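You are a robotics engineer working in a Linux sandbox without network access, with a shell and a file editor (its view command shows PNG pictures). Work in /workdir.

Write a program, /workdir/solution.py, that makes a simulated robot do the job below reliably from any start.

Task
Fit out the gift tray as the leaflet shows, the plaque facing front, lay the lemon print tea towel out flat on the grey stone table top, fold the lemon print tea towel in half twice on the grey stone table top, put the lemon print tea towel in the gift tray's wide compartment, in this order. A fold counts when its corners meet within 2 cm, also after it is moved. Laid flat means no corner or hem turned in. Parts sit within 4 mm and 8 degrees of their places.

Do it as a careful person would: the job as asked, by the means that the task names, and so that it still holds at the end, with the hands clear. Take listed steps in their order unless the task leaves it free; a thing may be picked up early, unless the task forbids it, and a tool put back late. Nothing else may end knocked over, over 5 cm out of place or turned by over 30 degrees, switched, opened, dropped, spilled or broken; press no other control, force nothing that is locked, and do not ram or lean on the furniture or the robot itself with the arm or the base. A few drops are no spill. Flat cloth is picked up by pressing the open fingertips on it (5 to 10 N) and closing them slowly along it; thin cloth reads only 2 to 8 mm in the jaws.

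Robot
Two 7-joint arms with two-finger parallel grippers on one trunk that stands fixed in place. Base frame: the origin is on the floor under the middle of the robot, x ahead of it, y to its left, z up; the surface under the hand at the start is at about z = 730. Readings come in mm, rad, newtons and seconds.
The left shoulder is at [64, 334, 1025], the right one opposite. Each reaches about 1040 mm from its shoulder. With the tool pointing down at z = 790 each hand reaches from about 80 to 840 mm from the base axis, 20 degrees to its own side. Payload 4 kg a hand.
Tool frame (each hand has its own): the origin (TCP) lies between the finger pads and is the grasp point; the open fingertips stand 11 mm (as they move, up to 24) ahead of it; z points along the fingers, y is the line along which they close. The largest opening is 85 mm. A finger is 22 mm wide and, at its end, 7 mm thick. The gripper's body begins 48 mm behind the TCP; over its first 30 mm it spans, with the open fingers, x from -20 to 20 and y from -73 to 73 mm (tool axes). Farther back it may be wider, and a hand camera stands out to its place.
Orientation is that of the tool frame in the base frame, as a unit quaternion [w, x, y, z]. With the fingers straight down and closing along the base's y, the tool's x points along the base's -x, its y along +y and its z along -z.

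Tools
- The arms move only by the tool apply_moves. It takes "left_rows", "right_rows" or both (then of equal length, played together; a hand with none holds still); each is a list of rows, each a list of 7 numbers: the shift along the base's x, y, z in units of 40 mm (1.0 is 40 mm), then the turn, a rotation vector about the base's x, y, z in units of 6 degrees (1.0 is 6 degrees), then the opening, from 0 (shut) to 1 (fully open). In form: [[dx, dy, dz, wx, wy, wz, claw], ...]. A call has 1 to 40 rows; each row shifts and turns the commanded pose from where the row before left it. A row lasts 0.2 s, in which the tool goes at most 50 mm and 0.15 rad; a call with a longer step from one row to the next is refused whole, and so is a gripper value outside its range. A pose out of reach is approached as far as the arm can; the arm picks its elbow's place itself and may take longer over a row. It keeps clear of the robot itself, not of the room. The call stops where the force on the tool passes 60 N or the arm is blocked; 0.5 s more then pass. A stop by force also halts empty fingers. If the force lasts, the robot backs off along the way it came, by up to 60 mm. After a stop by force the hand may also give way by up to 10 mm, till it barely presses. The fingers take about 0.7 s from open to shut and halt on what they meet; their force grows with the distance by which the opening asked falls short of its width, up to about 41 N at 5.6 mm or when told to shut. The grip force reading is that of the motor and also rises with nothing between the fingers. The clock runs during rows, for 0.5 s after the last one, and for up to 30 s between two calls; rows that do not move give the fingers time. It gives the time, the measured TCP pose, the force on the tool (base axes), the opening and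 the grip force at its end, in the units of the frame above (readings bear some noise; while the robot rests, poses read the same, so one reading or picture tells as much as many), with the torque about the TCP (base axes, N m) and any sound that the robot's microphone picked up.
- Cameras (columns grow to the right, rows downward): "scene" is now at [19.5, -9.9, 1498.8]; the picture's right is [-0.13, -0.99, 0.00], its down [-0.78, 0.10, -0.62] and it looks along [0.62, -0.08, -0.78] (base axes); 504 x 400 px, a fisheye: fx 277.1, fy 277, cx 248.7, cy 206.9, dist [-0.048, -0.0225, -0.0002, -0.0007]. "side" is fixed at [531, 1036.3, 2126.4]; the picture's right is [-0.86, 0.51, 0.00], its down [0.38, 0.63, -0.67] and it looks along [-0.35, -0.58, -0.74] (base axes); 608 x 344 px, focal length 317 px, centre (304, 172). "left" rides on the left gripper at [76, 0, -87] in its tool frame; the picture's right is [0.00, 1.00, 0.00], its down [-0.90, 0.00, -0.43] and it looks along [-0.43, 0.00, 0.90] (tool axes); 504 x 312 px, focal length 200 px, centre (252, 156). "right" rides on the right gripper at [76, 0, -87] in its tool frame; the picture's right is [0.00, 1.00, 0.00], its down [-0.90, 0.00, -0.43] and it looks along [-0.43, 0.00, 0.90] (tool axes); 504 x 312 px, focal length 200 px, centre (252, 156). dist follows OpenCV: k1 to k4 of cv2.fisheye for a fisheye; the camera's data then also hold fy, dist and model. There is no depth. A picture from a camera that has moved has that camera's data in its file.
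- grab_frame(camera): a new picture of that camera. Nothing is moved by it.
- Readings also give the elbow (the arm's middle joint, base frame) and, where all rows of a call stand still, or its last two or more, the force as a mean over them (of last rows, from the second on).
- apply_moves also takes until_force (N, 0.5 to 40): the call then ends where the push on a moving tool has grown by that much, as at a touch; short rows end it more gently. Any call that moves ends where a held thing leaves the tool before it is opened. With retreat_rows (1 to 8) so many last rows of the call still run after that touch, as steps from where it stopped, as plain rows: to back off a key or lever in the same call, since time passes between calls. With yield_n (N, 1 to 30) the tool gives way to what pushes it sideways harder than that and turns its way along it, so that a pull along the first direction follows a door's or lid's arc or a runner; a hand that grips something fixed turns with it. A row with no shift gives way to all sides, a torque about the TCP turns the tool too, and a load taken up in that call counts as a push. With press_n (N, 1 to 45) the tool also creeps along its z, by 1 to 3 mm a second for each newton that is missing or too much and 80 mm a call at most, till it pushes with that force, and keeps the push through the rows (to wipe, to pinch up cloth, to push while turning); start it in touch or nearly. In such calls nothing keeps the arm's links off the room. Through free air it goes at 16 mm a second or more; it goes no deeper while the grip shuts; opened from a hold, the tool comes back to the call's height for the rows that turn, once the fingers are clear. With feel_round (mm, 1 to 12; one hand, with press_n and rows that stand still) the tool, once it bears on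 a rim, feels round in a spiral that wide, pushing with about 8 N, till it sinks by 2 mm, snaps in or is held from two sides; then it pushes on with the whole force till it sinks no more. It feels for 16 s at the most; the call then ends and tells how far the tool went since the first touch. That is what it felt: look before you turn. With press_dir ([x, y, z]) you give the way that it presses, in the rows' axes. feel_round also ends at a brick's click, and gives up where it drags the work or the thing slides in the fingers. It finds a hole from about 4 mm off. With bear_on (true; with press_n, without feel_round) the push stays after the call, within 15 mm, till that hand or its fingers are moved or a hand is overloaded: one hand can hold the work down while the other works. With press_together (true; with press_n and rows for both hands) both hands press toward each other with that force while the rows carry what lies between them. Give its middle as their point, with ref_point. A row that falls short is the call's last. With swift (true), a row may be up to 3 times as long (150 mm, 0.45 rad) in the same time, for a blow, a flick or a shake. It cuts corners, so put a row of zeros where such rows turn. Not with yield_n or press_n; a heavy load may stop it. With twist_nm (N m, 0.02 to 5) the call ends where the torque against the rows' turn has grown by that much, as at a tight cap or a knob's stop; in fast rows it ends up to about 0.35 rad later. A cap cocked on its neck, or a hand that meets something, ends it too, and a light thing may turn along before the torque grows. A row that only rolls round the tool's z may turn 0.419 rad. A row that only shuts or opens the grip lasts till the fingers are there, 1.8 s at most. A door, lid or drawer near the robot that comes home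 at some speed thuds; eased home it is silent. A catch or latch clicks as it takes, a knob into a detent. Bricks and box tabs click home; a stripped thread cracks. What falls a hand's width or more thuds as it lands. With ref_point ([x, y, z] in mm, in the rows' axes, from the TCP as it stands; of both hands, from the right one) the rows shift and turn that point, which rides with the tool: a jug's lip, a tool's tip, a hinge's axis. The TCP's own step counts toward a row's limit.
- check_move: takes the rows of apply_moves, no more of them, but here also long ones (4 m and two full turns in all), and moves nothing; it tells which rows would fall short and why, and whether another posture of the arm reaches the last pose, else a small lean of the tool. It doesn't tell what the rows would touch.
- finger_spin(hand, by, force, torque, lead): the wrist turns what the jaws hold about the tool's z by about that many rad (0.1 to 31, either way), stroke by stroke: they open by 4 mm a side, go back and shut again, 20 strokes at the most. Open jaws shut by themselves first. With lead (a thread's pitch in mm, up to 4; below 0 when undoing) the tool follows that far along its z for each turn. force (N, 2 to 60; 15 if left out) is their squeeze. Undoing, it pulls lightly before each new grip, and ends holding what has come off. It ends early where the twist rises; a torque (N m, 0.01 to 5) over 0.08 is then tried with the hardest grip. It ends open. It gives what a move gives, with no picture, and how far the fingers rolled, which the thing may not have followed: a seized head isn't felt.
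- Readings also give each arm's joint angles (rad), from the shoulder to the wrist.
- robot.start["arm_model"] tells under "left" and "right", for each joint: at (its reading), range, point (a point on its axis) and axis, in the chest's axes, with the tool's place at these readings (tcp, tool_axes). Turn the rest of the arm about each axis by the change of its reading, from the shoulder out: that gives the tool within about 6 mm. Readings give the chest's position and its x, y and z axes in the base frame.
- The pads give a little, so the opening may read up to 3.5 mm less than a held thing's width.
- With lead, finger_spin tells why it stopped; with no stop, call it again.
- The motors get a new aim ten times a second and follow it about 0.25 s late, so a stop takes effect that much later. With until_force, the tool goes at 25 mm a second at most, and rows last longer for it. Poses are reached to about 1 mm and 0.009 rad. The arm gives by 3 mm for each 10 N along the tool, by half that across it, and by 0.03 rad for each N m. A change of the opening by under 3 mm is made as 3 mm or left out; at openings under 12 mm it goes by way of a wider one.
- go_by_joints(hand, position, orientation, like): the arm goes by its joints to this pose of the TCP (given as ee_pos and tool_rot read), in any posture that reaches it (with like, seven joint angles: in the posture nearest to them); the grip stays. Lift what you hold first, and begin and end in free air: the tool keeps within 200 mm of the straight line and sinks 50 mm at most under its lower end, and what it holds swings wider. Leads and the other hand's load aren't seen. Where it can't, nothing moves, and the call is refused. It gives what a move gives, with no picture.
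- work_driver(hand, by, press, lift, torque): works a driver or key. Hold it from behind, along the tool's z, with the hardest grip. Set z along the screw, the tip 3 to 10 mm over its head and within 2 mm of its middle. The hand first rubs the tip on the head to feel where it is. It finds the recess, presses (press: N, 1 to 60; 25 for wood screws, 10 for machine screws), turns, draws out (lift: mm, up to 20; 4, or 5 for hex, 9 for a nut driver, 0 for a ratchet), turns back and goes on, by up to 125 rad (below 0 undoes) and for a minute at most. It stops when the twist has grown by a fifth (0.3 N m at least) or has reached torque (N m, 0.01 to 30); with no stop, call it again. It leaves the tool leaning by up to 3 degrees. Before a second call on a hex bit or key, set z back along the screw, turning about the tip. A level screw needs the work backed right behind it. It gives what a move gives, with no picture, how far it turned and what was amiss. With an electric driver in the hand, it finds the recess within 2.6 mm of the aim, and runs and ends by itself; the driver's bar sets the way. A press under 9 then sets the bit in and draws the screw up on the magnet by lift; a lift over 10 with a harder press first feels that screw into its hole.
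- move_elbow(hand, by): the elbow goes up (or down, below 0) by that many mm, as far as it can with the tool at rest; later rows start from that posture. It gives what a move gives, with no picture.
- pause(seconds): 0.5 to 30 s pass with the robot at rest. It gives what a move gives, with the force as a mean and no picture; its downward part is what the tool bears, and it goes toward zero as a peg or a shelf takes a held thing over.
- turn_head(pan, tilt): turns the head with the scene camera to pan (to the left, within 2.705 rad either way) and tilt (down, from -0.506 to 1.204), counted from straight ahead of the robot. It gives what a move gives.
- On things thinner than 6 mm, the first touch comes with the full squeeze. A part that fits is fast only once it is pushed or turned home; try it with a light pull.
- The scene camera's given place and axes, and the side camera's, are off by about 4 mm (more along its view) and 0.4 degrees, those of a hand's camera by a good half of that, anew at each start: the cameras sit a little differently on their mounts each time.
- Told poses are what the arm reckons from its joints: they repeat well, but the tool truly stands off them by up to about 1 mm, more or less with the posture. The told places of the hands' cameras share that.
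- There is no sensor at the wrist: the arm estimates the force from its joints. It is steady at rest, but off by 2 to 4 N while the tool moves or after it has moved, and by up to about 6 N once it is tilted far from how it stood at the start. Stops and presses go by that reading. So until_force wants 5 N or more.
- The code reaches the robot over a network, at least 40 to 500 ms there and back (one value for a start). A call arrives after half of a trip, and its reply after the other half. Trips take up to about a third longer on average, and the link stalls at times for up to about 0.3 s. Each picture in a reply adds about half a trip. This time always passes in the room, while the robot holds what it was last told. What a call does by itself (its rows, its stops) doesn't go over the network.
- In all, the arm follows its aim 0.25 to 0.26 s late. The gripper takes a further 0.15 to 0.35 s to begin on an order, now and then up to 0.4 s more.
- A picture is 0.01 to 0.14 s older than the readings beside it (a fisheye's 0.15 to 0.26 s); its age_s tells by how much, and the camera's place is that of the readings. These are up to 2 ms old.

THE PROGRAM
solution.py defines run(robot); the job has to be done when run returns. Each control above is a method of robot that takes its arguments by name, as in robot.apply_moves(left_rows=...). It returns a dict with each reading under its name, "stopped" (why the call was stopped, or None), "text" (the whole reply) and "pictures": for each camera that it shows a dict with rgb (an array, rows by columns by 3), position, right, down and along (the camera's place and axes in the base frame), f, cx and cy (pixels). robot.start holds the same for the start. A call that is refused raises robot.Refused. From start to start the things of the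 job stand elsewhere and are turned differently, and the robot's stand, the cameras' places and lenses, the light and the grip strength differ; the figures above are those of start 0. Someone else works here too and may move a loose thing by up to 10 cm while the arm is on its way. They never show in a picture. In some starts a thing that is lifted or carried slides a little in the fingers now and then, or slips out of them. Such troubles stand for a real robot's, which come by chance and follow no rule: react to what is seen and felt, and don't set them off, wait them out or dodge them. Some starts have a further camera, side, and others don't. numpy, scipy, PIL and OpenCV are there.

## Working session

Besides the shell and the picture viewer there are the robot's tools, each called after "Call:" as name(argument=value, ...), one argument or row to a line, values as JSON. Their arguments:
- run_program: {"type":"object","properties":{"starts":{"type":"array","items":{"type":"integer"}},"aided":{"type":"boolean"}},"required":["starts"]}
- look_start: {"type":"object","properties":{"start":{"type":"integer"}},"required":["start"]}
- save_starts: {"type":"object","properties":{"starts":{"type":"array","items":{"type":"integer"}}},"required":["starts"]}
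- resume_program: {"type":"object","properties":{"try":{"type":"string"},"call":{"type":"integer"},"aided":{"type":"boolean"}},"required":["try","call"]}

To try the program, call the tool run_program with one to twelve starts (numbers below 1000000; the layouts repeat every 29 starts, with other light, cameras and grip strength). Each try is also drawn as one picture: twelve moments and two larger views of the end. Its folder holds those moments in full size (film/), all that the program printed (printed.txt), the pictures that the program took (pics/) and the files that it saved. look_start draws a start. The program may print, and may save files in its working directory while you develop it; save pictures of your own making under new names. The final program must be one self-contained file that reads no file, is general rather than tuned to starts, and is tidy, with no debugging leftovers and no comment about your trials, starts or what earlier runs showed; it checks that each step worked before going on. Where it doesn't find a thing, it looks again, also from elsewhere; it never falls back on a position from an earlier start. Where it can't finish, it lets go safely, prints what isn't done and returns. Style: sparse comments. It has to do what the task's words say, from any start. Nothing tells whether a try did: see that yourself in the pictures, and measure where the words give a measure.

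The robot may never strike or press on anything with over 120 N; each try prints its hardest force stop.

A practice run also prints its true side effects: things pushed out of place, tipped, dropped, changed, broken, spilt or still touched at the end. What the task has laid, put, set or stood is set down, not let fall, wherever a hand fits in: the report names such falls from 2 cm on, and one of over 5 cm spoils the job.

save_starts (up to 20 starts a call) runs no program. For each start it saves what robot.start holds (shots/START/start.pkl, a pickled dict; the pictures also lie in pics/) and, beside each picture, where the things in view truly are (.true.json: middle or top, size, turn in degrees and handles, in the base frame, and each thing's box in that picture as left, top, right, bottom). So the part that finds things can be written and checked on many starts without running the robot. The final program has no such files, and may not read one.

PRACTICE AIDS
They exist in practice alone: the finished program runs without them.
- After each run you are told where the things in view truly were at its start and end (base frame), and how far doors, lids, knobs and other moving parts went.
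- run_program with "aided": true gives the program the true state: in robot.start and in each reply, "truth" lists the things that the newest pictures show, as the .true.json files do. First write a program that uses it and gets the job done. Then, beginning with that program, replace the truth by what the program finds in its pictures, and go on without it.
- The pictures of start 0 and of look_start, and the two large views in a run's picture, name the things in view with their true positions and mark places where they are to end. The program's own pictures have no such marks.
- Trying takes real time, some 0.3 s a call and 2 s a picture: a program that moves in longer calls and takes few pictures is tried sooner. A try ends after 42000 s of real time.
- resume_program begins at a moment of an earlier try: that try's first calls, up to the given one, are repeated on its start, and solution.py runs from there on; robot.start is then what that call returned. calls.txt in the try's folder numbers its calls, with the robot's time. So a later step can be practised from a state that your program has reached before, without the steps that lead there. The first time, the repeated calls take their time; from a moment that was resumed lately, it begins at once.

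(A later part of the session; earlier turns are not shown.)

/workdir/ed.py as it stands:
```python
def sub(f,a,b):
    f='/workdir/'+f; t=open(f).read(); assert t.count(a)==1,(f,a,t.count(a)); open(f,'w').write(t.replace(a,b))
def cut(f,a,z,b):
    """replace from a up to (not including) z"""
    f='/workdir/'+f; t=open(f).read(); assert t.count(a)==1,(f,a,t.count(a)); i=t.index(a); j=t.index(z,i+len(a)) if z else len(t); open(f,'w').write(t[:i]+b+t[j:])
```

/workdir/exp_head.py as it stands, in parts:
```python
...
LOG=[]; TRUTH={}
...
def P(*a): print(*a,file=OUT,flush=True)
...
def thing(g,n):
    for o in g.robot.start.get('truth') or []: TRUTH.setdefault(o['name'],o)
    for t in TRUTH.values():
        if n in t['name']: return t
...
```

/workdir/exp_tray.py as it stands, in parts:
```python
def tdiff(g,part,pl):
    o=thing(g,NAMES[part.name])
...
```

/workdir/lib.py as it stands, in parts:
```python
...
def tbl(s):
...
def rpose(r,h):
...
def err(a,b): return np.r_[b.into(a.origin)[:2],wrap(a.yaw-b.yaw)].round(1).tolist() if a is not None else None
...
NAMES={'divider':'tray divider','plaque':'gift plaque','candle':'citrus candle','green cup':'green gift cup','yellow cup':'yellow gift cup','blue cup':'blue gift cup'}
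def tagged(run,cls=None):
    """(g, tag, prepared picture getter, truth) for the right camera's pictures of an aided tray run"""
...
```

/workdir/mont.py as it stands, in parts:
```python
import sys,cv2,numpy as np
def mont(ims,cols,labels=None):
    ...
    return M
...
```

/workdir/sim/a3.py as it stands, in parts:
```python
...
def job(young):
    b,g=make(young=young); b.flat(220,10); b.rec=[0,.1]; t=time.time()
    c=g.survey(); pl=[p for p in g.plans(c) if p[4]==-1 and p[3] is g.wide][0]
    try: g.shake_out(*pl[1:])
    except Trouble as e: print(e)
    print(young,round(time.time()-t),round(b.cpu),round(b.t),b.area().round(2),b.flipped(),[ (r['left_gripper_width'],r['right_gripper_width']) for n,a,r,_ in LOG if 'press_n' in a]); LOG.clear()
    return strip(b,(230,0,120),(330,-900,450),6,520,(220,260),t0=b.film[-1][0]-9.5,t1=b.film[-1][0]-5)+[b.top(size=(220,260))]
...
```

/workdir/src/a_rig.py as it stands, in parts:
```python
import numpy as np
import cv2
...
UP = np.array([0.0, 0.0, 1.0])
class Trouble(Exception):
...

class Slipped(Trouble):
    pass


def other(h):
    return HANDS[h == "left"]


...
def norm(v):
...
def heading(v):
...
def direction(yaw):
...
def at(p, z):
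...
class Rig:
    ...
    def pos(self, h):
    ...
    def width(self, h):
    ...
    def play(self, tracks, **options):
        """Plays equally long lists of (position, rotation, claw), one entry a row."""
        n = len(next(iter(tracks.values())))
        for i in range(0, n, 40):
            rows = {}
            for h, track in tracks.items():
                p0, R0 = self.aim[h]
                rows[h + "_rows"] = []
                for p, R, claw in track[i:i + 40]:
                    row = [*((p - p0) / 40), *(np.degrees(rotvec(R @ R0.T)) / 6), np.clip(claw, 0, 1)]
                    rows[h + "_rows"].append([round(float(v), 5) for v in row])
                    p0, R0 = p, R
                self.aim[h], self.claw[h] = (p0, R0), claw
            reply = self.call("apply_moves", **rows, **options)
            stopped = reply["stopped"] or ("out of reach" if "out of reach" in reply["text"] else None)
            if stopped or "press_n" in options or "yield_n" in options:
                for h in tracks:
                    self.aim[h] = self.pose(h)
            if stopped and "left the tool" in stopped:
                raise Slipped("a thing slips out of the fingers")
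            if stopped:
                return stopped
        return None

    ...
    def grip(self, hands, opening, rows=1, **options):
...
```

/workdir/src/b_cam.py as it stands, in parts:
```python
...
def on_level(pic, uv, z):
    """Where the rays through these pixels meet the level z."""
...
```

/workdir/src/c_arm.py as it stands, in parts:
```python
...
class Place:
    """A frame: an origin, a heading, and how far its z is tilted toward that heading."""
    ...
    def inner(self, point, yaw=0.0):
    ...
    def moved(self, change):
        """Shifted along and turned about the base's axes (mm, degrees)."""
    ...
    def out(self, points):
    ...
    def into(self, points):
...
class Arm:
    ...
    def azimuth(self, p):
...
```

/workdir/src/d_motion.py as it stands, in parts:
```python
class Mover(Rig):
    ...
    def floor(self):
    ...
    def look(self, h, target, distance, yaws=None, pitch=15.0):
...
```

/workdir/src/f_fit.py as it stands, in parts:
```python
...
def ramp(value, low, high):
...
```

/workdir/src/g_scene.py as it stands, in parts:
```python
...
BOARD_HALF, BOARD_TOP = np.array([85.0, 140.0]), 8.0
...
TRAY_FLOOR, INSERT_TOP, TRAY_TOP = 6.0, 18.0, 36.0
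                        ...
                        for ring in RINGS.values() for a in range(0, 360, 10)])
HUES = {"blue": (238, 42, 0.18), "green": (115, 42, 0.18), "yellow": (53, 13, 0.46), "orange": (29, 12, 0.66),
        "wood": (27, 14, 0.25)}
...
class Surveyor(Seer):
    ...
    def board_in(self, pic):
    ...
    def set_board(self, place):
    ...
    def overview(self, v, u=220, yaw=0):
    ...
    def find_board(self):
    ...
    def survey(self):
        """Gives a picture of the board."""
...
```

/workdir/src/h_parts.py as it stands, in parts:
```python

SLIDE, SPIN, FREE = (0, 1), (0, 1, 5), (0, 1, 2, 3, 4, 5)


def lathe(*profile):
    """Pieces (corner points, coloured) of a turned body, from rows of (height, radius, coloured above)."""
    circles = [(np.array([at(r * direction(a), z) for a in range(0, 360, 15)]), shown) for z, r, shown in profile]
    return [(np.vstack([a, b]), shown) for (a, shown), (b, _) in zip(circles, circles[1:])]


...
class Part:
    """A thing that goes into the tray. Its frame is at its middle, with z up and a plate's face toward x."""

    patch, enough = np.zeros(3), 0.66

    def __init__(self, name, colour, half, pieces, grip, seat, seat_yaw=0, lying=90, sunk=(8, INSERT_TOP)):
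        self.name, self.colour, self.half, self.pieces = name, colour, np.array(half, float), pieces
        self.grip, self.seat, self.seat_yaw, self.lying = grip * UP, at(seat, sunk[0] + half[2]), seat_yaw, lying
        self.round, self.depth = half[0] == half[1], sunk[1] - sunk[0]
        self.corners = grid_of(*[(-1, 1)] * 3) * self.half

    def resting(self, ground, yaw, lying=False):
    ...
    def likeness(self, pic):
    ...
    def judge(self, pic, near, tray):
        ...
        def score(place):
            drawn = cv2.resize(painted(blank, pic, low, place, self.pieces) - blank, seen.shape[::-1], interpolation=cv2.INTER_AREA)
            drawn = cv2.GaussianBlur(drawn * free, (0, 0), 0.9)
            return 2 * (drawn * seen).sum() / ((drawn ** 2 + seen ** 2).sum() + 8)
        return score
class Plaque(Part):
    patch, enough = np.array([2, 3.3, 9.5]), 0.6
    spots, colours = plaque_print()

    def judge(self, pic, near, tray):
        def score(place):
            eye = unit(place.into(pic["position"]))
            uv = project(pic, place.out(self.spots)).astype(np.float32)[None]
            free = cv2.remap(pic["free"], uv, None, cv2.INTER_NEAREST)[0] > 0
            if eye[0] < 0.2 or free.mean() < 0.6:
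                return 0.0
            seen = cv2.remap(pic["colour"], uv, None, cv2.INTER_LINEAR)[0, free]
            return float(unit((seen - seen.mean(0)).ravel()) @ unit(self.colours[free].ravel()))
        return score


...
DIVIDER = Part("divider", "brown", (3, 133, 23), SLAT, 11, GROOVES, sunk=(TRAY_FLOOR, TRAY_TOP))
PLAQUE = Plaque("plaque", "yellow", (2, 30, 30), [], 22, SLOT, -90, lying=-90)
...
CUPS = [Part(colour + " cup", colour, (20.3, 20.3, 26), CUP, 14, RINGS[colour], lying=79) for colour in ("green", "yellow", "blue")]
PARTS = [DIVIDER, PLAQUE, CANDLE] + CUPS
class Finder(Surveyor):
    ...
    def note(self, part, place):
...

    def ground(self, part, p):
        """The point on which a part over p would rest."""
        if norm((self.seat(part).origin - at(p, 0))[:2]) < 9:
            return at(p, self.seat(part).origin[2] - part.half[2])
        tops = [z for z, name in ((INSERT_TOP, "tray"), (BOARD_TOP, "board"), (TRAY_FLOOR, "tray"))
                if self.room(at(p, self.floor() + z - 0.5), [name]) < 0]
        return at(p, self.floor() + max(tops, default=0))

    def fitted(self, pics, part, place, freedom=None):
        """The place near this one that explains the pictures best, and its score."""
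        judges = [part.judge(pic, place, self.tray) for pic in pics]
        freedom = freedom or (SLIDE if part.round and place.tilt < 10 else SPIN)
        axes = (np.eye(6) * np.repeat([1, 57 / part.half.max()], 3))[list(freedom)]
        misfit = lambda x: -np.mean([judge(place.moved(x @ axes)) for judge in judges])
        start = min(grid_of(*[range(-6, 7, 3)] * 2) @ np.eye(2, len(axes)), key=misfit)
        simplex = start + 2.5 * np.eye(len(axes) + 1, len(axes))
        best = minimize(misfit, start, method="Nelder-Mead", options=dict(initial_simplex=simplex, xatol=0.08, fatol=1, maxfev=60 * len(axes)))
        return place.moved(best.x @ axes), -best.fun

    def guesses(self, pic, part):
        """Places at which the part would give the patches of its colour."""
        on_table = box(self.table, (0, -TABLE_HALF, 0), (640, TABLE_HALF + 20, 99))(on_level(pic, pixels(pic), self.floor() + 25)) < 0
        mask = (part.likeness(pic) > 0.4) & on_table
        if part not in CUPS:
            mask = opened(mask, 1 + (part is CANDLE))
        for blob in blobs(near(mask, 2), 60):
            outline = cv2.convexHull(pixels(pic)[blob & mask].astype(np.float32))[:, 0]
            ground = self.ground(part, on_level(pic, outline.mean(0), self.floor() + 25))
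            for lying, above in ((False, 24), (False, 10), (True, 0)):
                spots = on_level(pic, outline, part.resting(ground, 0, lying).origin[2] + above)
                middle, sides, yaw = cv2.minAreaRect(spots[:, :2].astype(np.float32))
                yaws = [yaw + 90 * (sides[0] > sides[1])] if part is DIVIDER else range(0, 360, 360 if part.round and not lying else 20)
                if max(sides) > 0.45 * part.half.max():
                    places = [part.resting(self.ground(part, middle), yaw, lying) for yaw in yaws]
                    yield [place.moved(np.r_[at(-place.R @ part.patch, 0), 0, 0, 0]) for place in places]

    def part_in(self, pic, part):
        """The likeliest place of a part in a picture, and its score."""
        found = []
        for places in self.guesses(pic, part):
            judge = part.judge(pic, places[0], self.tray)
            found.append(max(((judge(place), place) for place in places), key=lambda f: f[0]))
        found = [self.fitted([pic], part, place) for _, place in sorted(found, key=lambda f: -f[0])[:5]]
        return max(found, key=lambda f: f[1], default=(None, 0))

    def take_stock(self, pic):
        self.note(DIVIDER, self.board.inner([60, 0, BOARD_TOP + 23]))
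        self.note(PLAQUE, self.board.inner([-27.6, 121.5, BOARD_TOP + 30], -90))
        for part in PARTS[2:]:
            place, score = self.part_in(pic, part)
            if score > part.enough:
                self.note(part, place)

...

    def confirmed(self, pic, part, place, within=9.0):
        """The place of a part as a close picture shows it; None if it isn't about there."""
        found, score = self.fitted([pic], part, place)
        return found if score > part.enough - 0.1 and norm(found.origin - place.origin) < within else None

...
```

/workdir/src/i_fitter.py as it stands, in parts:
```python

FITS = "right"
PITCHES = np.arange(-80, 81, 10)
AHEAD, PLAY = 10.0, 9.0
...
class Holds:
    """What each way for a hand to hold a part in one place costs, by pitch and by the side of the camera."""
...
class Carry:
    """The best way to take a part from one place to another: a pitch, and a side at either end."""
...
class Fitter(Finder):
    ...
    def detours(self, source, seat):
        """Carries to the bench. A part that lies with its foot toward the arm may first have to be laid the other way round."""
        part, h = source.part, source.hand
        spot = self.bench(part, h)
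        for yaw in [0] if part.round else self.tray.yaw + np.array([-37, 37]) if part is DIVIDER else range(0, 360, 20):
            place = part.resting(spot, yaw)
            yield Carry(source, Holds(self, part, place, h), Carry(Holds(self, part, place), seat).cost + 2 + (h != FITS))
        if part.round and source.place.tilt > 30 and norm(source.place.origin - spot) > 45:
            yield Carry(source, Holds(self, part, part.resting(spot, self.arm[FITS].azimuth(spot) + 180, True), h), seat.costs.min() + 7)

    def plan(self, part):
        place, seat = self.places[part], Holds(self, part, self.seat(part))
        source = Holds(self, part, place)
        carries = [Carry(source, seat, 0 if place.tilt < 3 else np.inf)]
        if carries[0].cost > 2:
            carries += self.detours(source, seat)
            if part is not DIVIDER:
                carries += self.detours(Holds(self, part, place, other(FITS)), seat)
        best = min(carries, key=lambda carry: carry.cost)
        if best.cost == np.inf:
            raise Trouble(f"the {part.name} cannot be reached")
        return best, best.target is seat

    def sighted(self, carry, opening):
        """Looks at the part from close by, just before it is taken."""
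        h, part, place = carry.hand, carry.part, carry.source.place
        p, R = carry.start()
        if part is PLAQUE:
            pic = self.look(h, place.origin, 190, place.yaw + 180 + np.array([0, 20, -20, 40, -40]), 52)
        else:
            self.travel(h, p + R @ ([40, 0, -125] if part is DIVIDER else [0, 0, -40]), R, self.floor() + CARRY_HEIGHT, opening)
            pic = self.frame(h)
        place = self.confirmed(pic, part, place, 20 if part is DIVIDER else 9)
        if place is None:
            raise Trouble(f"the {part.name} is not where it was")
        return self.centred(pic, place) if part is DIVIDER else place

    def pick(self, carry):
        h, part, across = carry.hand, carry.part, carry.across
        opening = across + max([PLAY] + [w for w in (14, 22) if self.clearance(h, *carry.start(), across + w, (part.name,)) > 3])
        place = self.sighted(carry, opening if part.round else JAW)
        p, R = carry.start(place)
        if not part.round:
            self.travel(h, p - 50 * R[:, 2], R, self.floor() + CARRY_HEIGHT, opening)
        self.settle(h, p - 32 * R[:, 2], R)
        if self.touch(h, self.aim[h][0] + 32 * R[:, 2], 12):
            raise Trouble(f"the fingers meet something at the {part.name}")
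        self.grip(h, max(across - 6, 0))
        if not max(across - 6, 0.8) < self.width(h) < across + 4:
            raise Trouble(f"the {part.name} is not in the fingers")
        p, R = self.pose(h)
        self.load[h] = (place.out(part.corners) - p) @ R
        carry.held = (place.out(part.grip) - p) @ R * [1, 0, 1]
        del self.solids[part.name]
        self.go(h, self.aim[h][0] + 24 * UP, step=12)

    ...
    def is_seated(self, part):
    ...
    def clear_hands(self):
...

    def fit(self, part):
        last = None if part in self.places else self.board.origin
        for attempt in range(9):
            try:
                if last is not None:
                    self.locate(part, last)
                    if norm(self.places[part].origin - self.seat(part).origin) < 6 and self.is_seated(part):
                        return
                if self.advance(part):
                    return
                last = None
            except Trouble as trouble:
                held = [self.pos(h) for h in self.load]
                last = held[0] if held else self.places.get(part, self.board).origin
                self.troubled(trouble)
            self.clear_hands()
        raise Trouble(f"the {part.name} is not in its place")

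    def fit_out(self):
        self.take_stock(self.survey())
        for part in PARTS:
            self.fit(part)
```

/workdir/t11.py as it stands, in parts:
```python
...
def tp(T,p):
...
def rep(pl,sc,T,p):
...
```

```bash
cd /workdir && cat > t13.py <<'E'
from t11 import *
ims=[]
for s in (38,47,57,30):
    for k,(g,tag,get,T) in enumerate(tagged(f'015_start{s}')):
        if k==1:
            pic=get(); b=g.board; g.solids['leaflet']=[]; print(s,err(g.board_in(pic),b)); g.set_board(b); p=CUPS[1]
            print(rep(*g.part_in(pic,p),T,p),rep(*g.fitted([pic],p,tp(T,p)[0]),T,p))
            if s<50: ims+=[pic['rgb'][...,::-1],(p.likeness(pic)*255).astype(np.uint8)]
cv2.imwrite('/tmp/a.png',mont(ims,2))
L=pickle.load(open('runs/015_start47/log.pkl','rb')); t=tbl(47)
for k in range(95,116):
    e=L[k]; o=[x for x in e[2].get('truth',[]) if 'green' in x['name']]; p,R=rpose(e[2],'left')
    print(k,e[0][:5],t.into(p).round(),(R[:,2]@t.R).round(2),(R[:,0]@t.R).round(1),e[2]['left_gripper_width'],*[(t.into(x['centre']).round(),x['tilt']) for x in o])
E
python3 t13.py
```

```text
38 [0.1, -0.0, 0.2]
0.61(FAR)L79/0 0.64(1.2,-1.0)
47 [-0.4, 0.4, -0.2]
0.55(FAR) 0.82(-0.5,-0.4)
57 [-0.6, 0.7, 0.6]
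0.82(1.3,4.7) 0.79(-0.1,1.5)
30 [0.9, 0.1, 0.4]
0.85(1.3,-1.6) 0.85(1.8,-1.8)
95 apply [133. 808. 350.] [-0. -0. -1.] [ 0.6  0.8 -0. ] 85.1 (array([171., 318.,  34.]), 0)
96 apply [296. 506.  58.] [ 0.24 -0.6  -0.77] [ 0.3 -0.7  0.6] 61.1 (array([171., 318.,  34.]), 0)
97 move_ [296. 506.  58.] [ 0.24 -0.59 -0.77] [ 0.3 -0.7  0.6] 61.1 (array([171., 318.,  34.]), 0)Traceback (most recent call last):
  File "/workdir/t13.py", line 12, in <module>
    e=L[k]; o=[x for x in e[2].get('truth',[]) if 'green' in x['name']]; p,R=rpose(e[2],'left')
                                                                             ~~~~~^^^^^^^^^^^^^
  File "/workdir/lib.py", line 19, in rpose
    w,x,y,z=r[h+'_tool_rot']; return np.array(r[h+'_ee_pos']),Rotation.from_quat([x,y,z,w]).as_matrix()
            ~^^^^^^^^^^^^^^^
KeyError: 'left_tool_rot'
```

View /tmp/a.png

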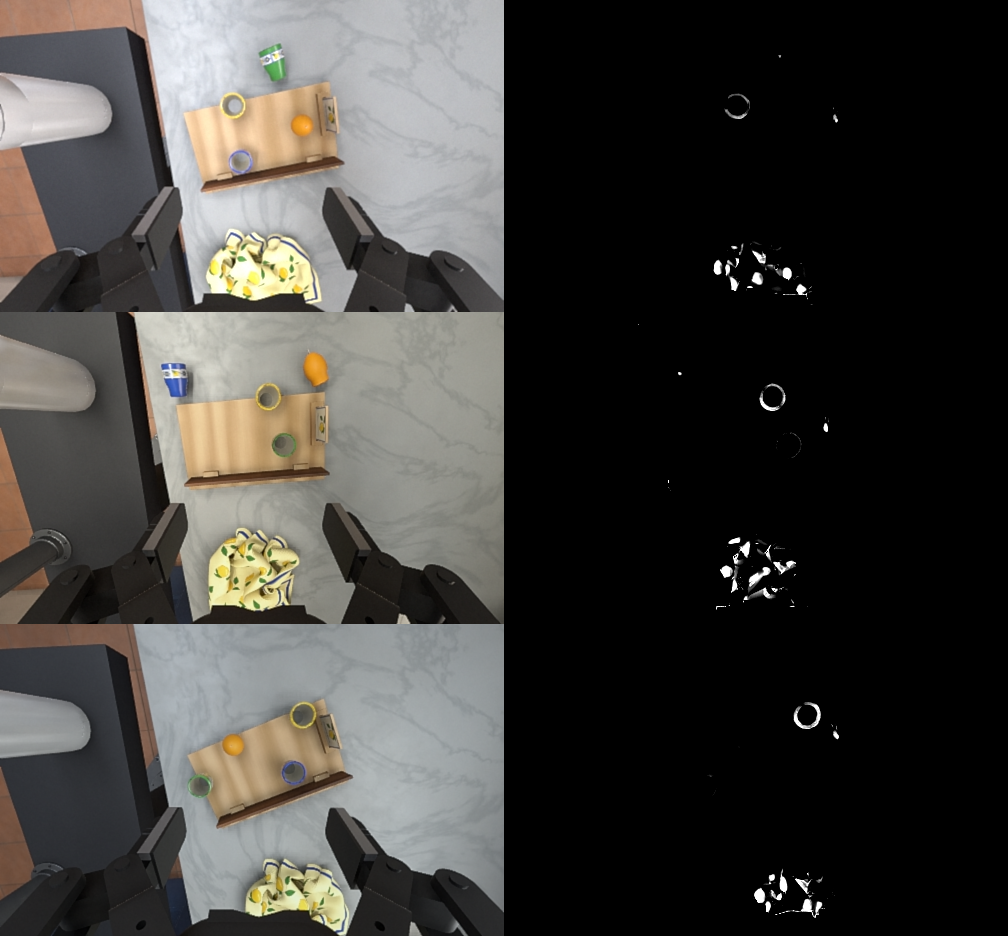

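```bash
cd /workdir && python3 - <<'E'
from ed import *
sub('src/g_scene.py','"yellow": (53, 13, 0.46)','"yellow": (53, 13, 0.4)')
sub('src/h_parts.py','return 2 * (drawn * seen).sum() / ((drawn ** 2 + seen ** 2).sum() + 8)','return (drawn * seen).sum() / np.sqrt(((drawn ** 2).sum() + 1) * ((seen ** 2).sum() + 1))')
cut('src/h_parts.py','    def ground(self, part, p):','    def fitted','''    def rest(self, part, p, yaw=0.0, lying=False):
        """Where a part over p would rest."""
        seat = self.seat(part).origin
        if norm(at(p, seat[2]) - seat) < 9 and not lying:
            return Place(at(p, seat[2]), yaw)
        board, tray = (place.into(at(p, 0))[:2] for place in (self.board, self.tray))
        if all(abs(tray) < (142, 130)):
            top = INSERT_TOP if tray[0] > 58 else TRAY_FLOOR
        else:
            top = BOARD_TOP * all(abs(board) < BOARD_HALF + 7 * (not lying))
        return part.resting(at(p, self.floor() + top), yaw, lying)

''')
cut('src/h_parts.py','''            ground = self.ground(part, on_level''','    def confirmed','''            spot = on_level(pic, outline.mean(0), self.floor() + 25)
            for lying, patch in part.patches:
                spots = on_level(pic, outline, self.rest(part, spot, 0, lying).out(patch)[2])
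                middle, sides, yaw = cv2.minAreaRect(spots[:, :2].astype(np.float32))
                yaws = [yaw + 90 * (sides[0] > sides[1])] if part is DIVIDER else range(0, 360, 360 if part.round and not lying else 20)
                if max(sides) > 0.45 * part.half.max():
                    places = [self.rest(part, middle, yaw, lying) for yaw in yaws]
                    yield [place.moved(np.r_[at(-place.R @ patch, 0), 0, 0, 0]) for place in places]

    def sightings(self, pic, part):
        """Places at which the part may rest, with their scores, the likeliest first."""
        found = []
        for places in self.guesses(pic, part):
            judge = part.judge(pic, places[0], self.tray)
            found.append(ranked((place, judge(place)) for place in places)[0])
        return ranked(self.fitted([pic], part, place) for place, _ in ranked(found)[:10])

    def take_stock(self, pic, parts):
        for part in parts:
            for place, score in self.sightings(pic, part)[:1] if part.round else ():
                if score > (0.88 if place.tilt else 0.72):
                    self.note(part, place)

    def peer(self, part, place, eye):
        """From two slanting close looks, the place of a part that may lean or lie on something, and its score."""
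        facing = part is PLAQUE and place.tilt < 45
        middle = place.yaw + 180 if facing else self.arm[FITS].azimuth(place.origin)
        swings = np.array([70, 50, 90, 30, 110, 10, -20]) / (1 + facing)
        pics = [self.look(FITS, place.origin, 210, middle + side * swings, 52 if facing else 30) for side in (-1, 1)]
        turned = [place.R]
        if part is not PLAQUE:
            turned += [Place(UP, place.yaw + yaw, tilt).R for tilt in range(0, 181, 20) for yaw in range(0, 360, 30 if part.round else 360)]
        found, ray = [], (eye - place.origin) / (eye - place.origin)[2]
        for rise in range(-16, 49, 8):
            places = [Place(place.origin + rise * ray, 0, R=R) for R in turned]
            judges = [part.judge(pic, places[0], self.tray) for pic in pics]
            found += ranked((each, sum(judge(each) for judge in judges)) for each in places)[:2]
        place, score = ranked(self.fitted(pics, part, each, FREE) for each, _ in ranked(found)[:5])[0]
        yaws = [place.yaw, place.yaw + 180, heading(place.R[:, 2]), heading(-place.R[:, 2])]
        rests = [self.rest(part, place.origin, yaw, place.tilt > 45) for yaw in yaws]
        return ranked([(place, score - 0.03)] + [self.fitted(pics, part, each) for each in rests])[0]

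    def suspects(self, part, last):
        """Where the part may be, each with the place it was seen from: near its last place first, then all over the table."""
        if part in self.places:
            yield self.places[part], self.places[part].origin + UP
        u, v, _ = np.clip(self.table.into(last), [170, -380, 0], [380, 420, 0])
        for spot in ((v, u), (330, 200), (60, 200), (-200, 200), (-400, 200), (480, 250), (150, 420), (-150, 420)):
            with suppress(Trouble):
                pic = self.overview(*spot, 80 * ramp(spot[0], -400, 0))
                yield from [(place, pic["position"]) for place, score in self.sightings(pic, part)[:3] if score > part.enough - 0.2]

    def locate(self, part, last):
        tried = []
        for place, eye in self.suspects(part, last):
            if all(norm(place.origin - spot) > 20 for spot in tried):
                tried.append(place.origin)
                with suppress(Trouble):
                    place, score = self.peer(part, place, eye)
                    if score > part.enough:
                        return self.note(part, place)
        raise Lost(f"the {part.name} is not to be seen")

''')
sub('src/h_parts.py','''        if part in self.places:
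            yield''','''        if part is PLAQUE:
            yield''')
sub('src/h_parts.py','patch, enough = np.zeros(3), 0.66','''enough = 0.72
    patches = [(False, (0, 0, 24)), (False, (0, 0, 10)), (True, (0, 0, 0)), (True, (0, 0, -11))]''')
sub('src/h_parts.py','patch, enough = np.array([2, 3.3, 9.5]), 0.6','''enough = 0.64
    patches = [(lying, (2, 3.3, 9.5)) for lying in (False, True)]''')
sub('src/h_parts.py','''def lathe(''','''def ranked(scored):
    return sorted(scored, key=lambda pair: -pair[1])


def lathe(''')
sub('src/h_parts.py','SLIDE, SPIN','FITS = "right"\nSLIDE, SPIN')
sub('src/i_fitter.py','FITS = "right"\n','')
sub('src/a_rig.py','import numpy as np','from contextlib import suppress\n\nimport numpy as np')
sub('src/a_rig.py','''class Slipped(Trouble):
    pass
''','''class Slipped(Trouble):
    pass


class Lost(Trouble):
    pass
''')
sub('src/i_fitter.py','''        self.grip(h, max(across - 6, 0))
        if not max(across - 6, 0.8)''','''        self.grip(h, max(across - 9, 0))
        if not max(across - 8, 0.8)''')
sub('src/i_fitter.py','''            yield Carry(source, Holds(self, part, place, h), Carry(Holds(self, part, place), seat).cost + 2 + (h != FITS))
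''','''            if part is not PLAQUE or place.R[:, 0] @ direction(self.arm[FITS].azimuth(spot)) < 0.4:
                yield Carry(source, Holds(self, part, place, h), Carry(Holds(self, part, place), seat).cost + 2 + 2 * (h != FITS))
''')
sub('src/i_fitter.py','''            if part is not DIVIDER:
                carries''','''            if part is not DIVIDER and self.table.into(place.origin)[1] > 100:
                carries''')
cut('src/i_fitter.py','    def fit(self, part):',None,'''    def fit(self, part):
        last = None if part in self.places else self.board.origin
        for attempt in range(10):
            try:
                if last is not None:
                    self.locate(part, last)
                    if norm(self.places[part].origin - self.seat(part).origin) < 6 and self.is_seated(part):
                        return
                if self.advance(part):
                    return
                last = None
            except Lost:
                raise
            except Trouble:
                held = [self.pos(h) for h in self.load]
                last = held[0] if held else self.places.get(part, self.board).origin
            self.clear_hands()
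        raise Trouble(f"the {part.name} is not in its place")

    def fit_out(self):
        pic = self.survey()
        self.note(DIVIDER, self.board.inner([60, 0, BOARD_TOP + 23]))
        self.note(PLAQUE, self.board.inner([-27.6, 121.5, BOARD_TOP + 30], -90))
        for k, part in enumerate(PARTS):
            self.take_stock(self.find_board() if k else pic, PARTS[k:])
            self.fit(part)
''')
cut('exp_tray.py','    def take_stock','    def plan','''    def take_stock(s,pic,parts):
        LOG[-1][2]['mount']=s.mount; super().take_stock(pic,parts); bad=[p.name for p in parts if p not in s.places or thing(s,NAMES[p.name]) and norm(s.places[p].origin-thing(s,NAMES[p.name])['centre'])>5]
        if bad: P('stock',bad)
''')
cut('exp_tray.py','    def part_in',None,'''    def peer(s,part,place,eye):
        r=super().peer(part,place,eye); tag('peer',part.name,place,eye); P('    peer %.2f'%r[1],tdiff(s,part,r[0])); return r
    def advance(s,part):
        try: return super().advance(part)
        except Trouble as e: P('    TROUBLE',str(e)[4:],'c%d'%len(LOG),L(s.table.into(s.pos('right')),0),s.width('right')); raise
''')
E
cat > t13.py <<'E'
from t11 import *
for s in (29, 30, 31, 36, 38, 39, 41, 44, 47, 48, 50, 57):
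    low=[]
    for k,(g,tag,get,T) in enumerate(tagged(f'015_start{s}')):
        if k==1:
            pic=get(); t0=time.time(); S=[g.sightings(pic,p) for p in PARTS[2:]]
            print(s,' '.join(rep(*f[0],T,p) for f,p in zip(S,PARTS[2:])),'false',[max([round(float(c),2) for q,c in f if norm(q.origin-tp(T,p)[0].origin)>30 and (q.tilt>1)==l],default=0) for f,p in zip(S,PARTS[2:]) if p is CUPS[1] for l in (0,1)],'%.1fs'%(time.time()-t0),end=' ')
        if tag[0] in('near','after') and len(low)<30:
            p=next(p for p in PARTS if p.name==tag[1]); q,t=tp(T,p); pic=get()
            if t<5 and norm(pic['position']-q.origin)<300: low.append((round(float(g.fitted([pic],p,q)[1]),2),tag[0][0]+p.name[0]))
    print(sorted(low)[:3])
E
python3 t13.py
```

```text
29 0.99(1.5,-0.3) 0.99(1.1,0.2)L79/79 0.96(1.3,0.1) 0.93(0.9,0.4) false [0.66, 0.76] 0.7s [(0.63, 'ad'), (0.77, 'ap'), (0.78, 'np')]
30 0.98(1.4,-1.2) 0.88(-0.2,-0.4) 0.92(1.3,-1.1) 0.95(1.2,-1.3) false [0.54, 0.71] 0.7s [(0.97, 'ad'), (0.98, 'nd')]
31 0.97(-0.5,-1.0) 0.87(-0.6,-0.6) 0.96(-0.5,0.2)L79/79 0.95(-0.3,-0.7) false [0.63, 0.64] 0.6s [(0.71, 'ny'), (0.73, 'ap'), (0.8, 'np')]
36 0.98(0.2,-0.3) 0.99(0.1,0.1)L79/79 0.99(0.3,0.7)L79/79 0.94(0.8,0.6) false [0.55, 0.7] 0.7s [(0.7, 'ap'), (0.8, 'np'), (0.87, 'ay')]
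38 0.98(-0.5,-0.2) 0.99(-0.0,-0.1)L79/78 0.86(0.8,-0.5) 0.92(-0.1,-0.6) false [0, 0.84] 0.7s [(0.0, 'ny'), (0.76, 'ap'), (0.77, 'np')]
39 0.98(0.4,-1.3) 0.89(0.4,-0.2) 0.98(0.8,-0.5)L79/79 0.92(0.6,-1.1) false [0, 0.89] 0.7s [(0.77, 'ng'), (0.78, 'ap'), (0.79, 'nb')]
41 0.98(-0.2,-1.1)L90/94 0.88(-0.1,0.2) 0.94(0.6,0.8) 0.95(0.2,0.6) false [0.42, 0.65] 0.6s [(0.74, 'ap'), (0.78, 'np'), (0.88, 'ng')]
44 0.98(-0.1,0.0) 0.99(0.2,-0.2)L79/78 0.99(-0.1,0.1)L79/78 0.88(0.1,-0.2) false [0.54, 0.61] 0.6s [(0.67, 'ap'), (0.88, 'ng'), (0.88, 'ny')]
47 0.98(-1.0,0.3)L90/84 0.90(0.2,0.6) 0.92(-0.4,-0.5) 0.97(0.0,0.6)L79/79 false [0, 0.61] 0.7s [(0.73, 'ap'), (0.77, 'np'), (0.8, 'np')]
48 0.98(1.6,-1.1) 0.98(1.1,-1.2)L79/78 0.92(1.3,-0.7) 0.95(1.9,-1.4) false [0.71, 0.71] 0.6s [(0.68, 'np'), (0.72, 'ap'), (0.77, 'ac')]
50 0.99(-0.2,-0.3) 0.99(0.6,0.9)L79/79 0.93(-0.1,-0.2) 0.91(0.0,0.2) false [0.25, 0.57] 0.6s [(0.72, 'ap'), (0.79, 'np'), (0.84, 'ac')]
57 0.99(1.0,1.0) 0.98(-0.0,0.5)L79/78 0.84(-0.1,0.9) 0.97(0.1,-0.2) false [0, 0.67] 0.8s [(0.73, 'ap'), (0.75, 'np'), (0.76, 'np')]
```

```bash
cd /workdir && python3 - <<'E'
from ed import *
sub('src/h_parts.py','''        return ranked(self.fitted([pic], part, place) for place, _ in ranked(found)[:10])
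''','''        found = [self.fitted([pic], part, place) for place, _ in ranked(found)[:10]]
        return ranked((place, score - 0.15 * (part is CUPS[1] and place.tilt > 45)) for place, score in found)
''')
sub('src/h_parts.py','''the likeliest first."""''','''the likeliest first. The towel's lemons resemble a lying yellow cup."""''')
sub('src/h_parts.py','if score > (0.88 if place.tilt else 0.72):','if score > part.enough:')
sub('src/h_parts.py','enough = 0.72','enough = 0.77')
sub('src/h_parts.py','part.enough - 0.1 and','0.77 * part.enough and')
sub('src/h_parts.py','part.enough - 0.2]','0.68 * part.enough]')
E
tail -n 28 runs/012_start10/out.txt | cut -c1-210; sed -n '128,140p' runs/012_start10/calls.txt | cut -c1-100; ls runs/012_start10/pics | tail -12 | tr '\n' ' '; cat lg.py cm.py sv.py; cd runs/012_start10; python3 ../../mont.py /tmp/a.png 3 $(ls pics/*right.png | tail -4 | head -3)
```

```text
   carried [2.9, 2.9] span 378 
   carried [2.9, 2.9] span 384 
   carried [2.9, 2.9] span 382 
S9r a=0.91 n=3 c=115 t=373 r=1744 [[30, -259, 2], [76, 169, 7], [301, 204, 1], [338, -240, 1]] 0.89 85.3 85.3
NOT FLAT
   pinch right 6.8 lean 0 z 733 c=118
   pinch left 2.5 lean 0 z 733 c=121
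   carried [2.5, 2.9] span 428 
HANG c=124 t=409 r=1918 [[444, -247, 49], [456, 194, 57], [459, 200, 48], [447, -245, 53]] 0.13 2.5 2.9
   carried [2.5, 2.9] span 428 
LAID c=126 t=415 r=1961 [[158, -255, 1], [370, 150, 1], [379, 141, 1], [162, -253, 2]] 0.5 2.5 2.9
S10r a=0.51 n=2 c=133 t=431 r=2001 [[165, -253, 1], [372, 145, 2], [381, 135, 2], [169, -252, 2]] 0.51 85.0 85.3
FOLD1 [164. 464.] [4, 13, 442, 445, 446, 449]
   pinch right 3.2 lean 16 z 736 c=136
   pinch left 3.2 lean 16 z 735 c=139
   carried [3.2, 3.2] span 132 
HANG c=142 t=468 r=2201 [[406, 102, 1], [454, 125, 1], [449, 12, 41], [429, 16, 43]] 0.08 3.2 3.2
   carried [3.6, 3.2] span 132 
LAID c=144 t=474 r=2254 [[348, 96, 1], [353, 99, 14], [309, -2, 1], [284, -8, 1]] 0.28 3.6 3.2
S11r a=0.30 n=2 c=151 t=490 r=2300 [[349, 95, 1], [354, 100, 14], [310, -2, 1], [286, -8, 1]] 0.29 85.3 85.3
FOLD2 60 9 [272. 197.] [15, 25, 105, 113, 122, 129]
   pinch right 7.6 lean 0 z 735 c=154
   carried [5.8]  
HANG c=158 t=519 r=2480 [[320, -306, 60], [307, -271, 63], [332, -210, 137], [360, -299, 109]] 0.09 85.3 5.8
   carried [8.3]  
LAID c=160 t=525 r=2526 [[301, -315, 9], [268, -314, 20], [355, -358, 17], [361, -370, 11]] 0.22 85.3 8.3
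END c=165 t=535 r=2582 [[299, -318, 8], [269, -316, 19], [360, -364, 13], [362, -371, 7]] 0.24 85.3 85.0
TRAY 56 9 [9, 32, 77, 83, 103, 109]
128 420.4 s apply_moves
129 424.3 s apply_moves
130 428.1 s apply_moves
131 428.5 s grab_frame
132 431.0 s apply_moves
133 431.5 s grab_frame
134 435.1 s apply_moves
135 437.7 s apply_moves
136 447.0 s apply_moves
137 451.5 s apply_moves
138 453.9 s apply_moves
139 459.2 s apply_moves
140 460.7 s turn_head
182_scene.json 182_scene.png 187_right.json 187_right.png 189_right.json 189_right.png 197_scene.json 197_scene.png 199_scene.json 199_scene.png 204_right.json 204_right.png import sys,glob,re
for d in sorted(glob.glob('runs/'+sys.argv[1]+'*'),key=lambda d:int(d.split('start')[1])):
    if len(sys.argv)>2 and d.split('start')[1] not in sys.argv[2:]: continue
    t=open(d+'/out.txt').read()
    t=re.sub(r' t=\d+ r=\d+ \[\[.*?\]\] ([\d.]+) \S+ \S+',r' open=\1',t)
    t=re.sub(r'\n   ',' | ',t).replace('pinch ','').replace('right','R').replace('left','L').replace('lean 0 ','').replace(', ',',')
    t=re.sub(r' z 73[012] c=\d+| c=\d+(?= \|)','',t)
    print('==',d[5:]); print(t[:4500])
import sys,glob,cv2,numpy as np
from mont import mont
run,scale,cols=sys.argv[1],float(sys.argv[2]),int(sys.argv[3]); ims=[];lab=[]
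for s in sys.argv[4:]:
    s,_,sel=s.partition(':')
    fs=sorted(glob.glob(f'runs/{run}_start{s}/cloth_*.png'))
    if sel: fs=[f for f in fs if int(f[-6:-4]) in eval('['+sel+']')]
    for k in range(len(fs) if sel else -(-len(fs)//cols)*cols):
        im=cv2.imread(fs[k])[40:,90:-90] if k<len(fs) else np.zeros((400,407,3),np.uint8)
        ims.append(cv2.resize(im,None,fx=scale,fy=scale,interpolation=cv2.INTER_AREA)); lab.append(f'{s}/{fs[k][-6:-4]}' if k<len(fs) else '')
cv2.imwrite('v/b.png',mont(ims,cols,lab))
import sys
from lib import *
ims=[];lab=[]
for a in sys.argv[3:]:
    d,_,sel=a.partition(':')
    fs=sorted(glob.glob(f'runs/{sys.argv[1]}_start{d}/pics/*_scene.png'))[2:]
    if sel: fs=[fs[i] for i in eval('['+sel+']') if i<len(fs)]
    for f in fs:
        im=cv2.imread(f); h,w=im.shape[:2]; ims.append(cv2.resize(im[h//2-105:h//2+105,w//2-120:w//2+120],None,fx=2,fy=2,interpolation=cv2.INTER_CUBIC)); lab.append(d+'/'+f[-13:-10])
cv2.imwrite('v/a.png',mont(ims,int(sys.argv[2]),lab))
```

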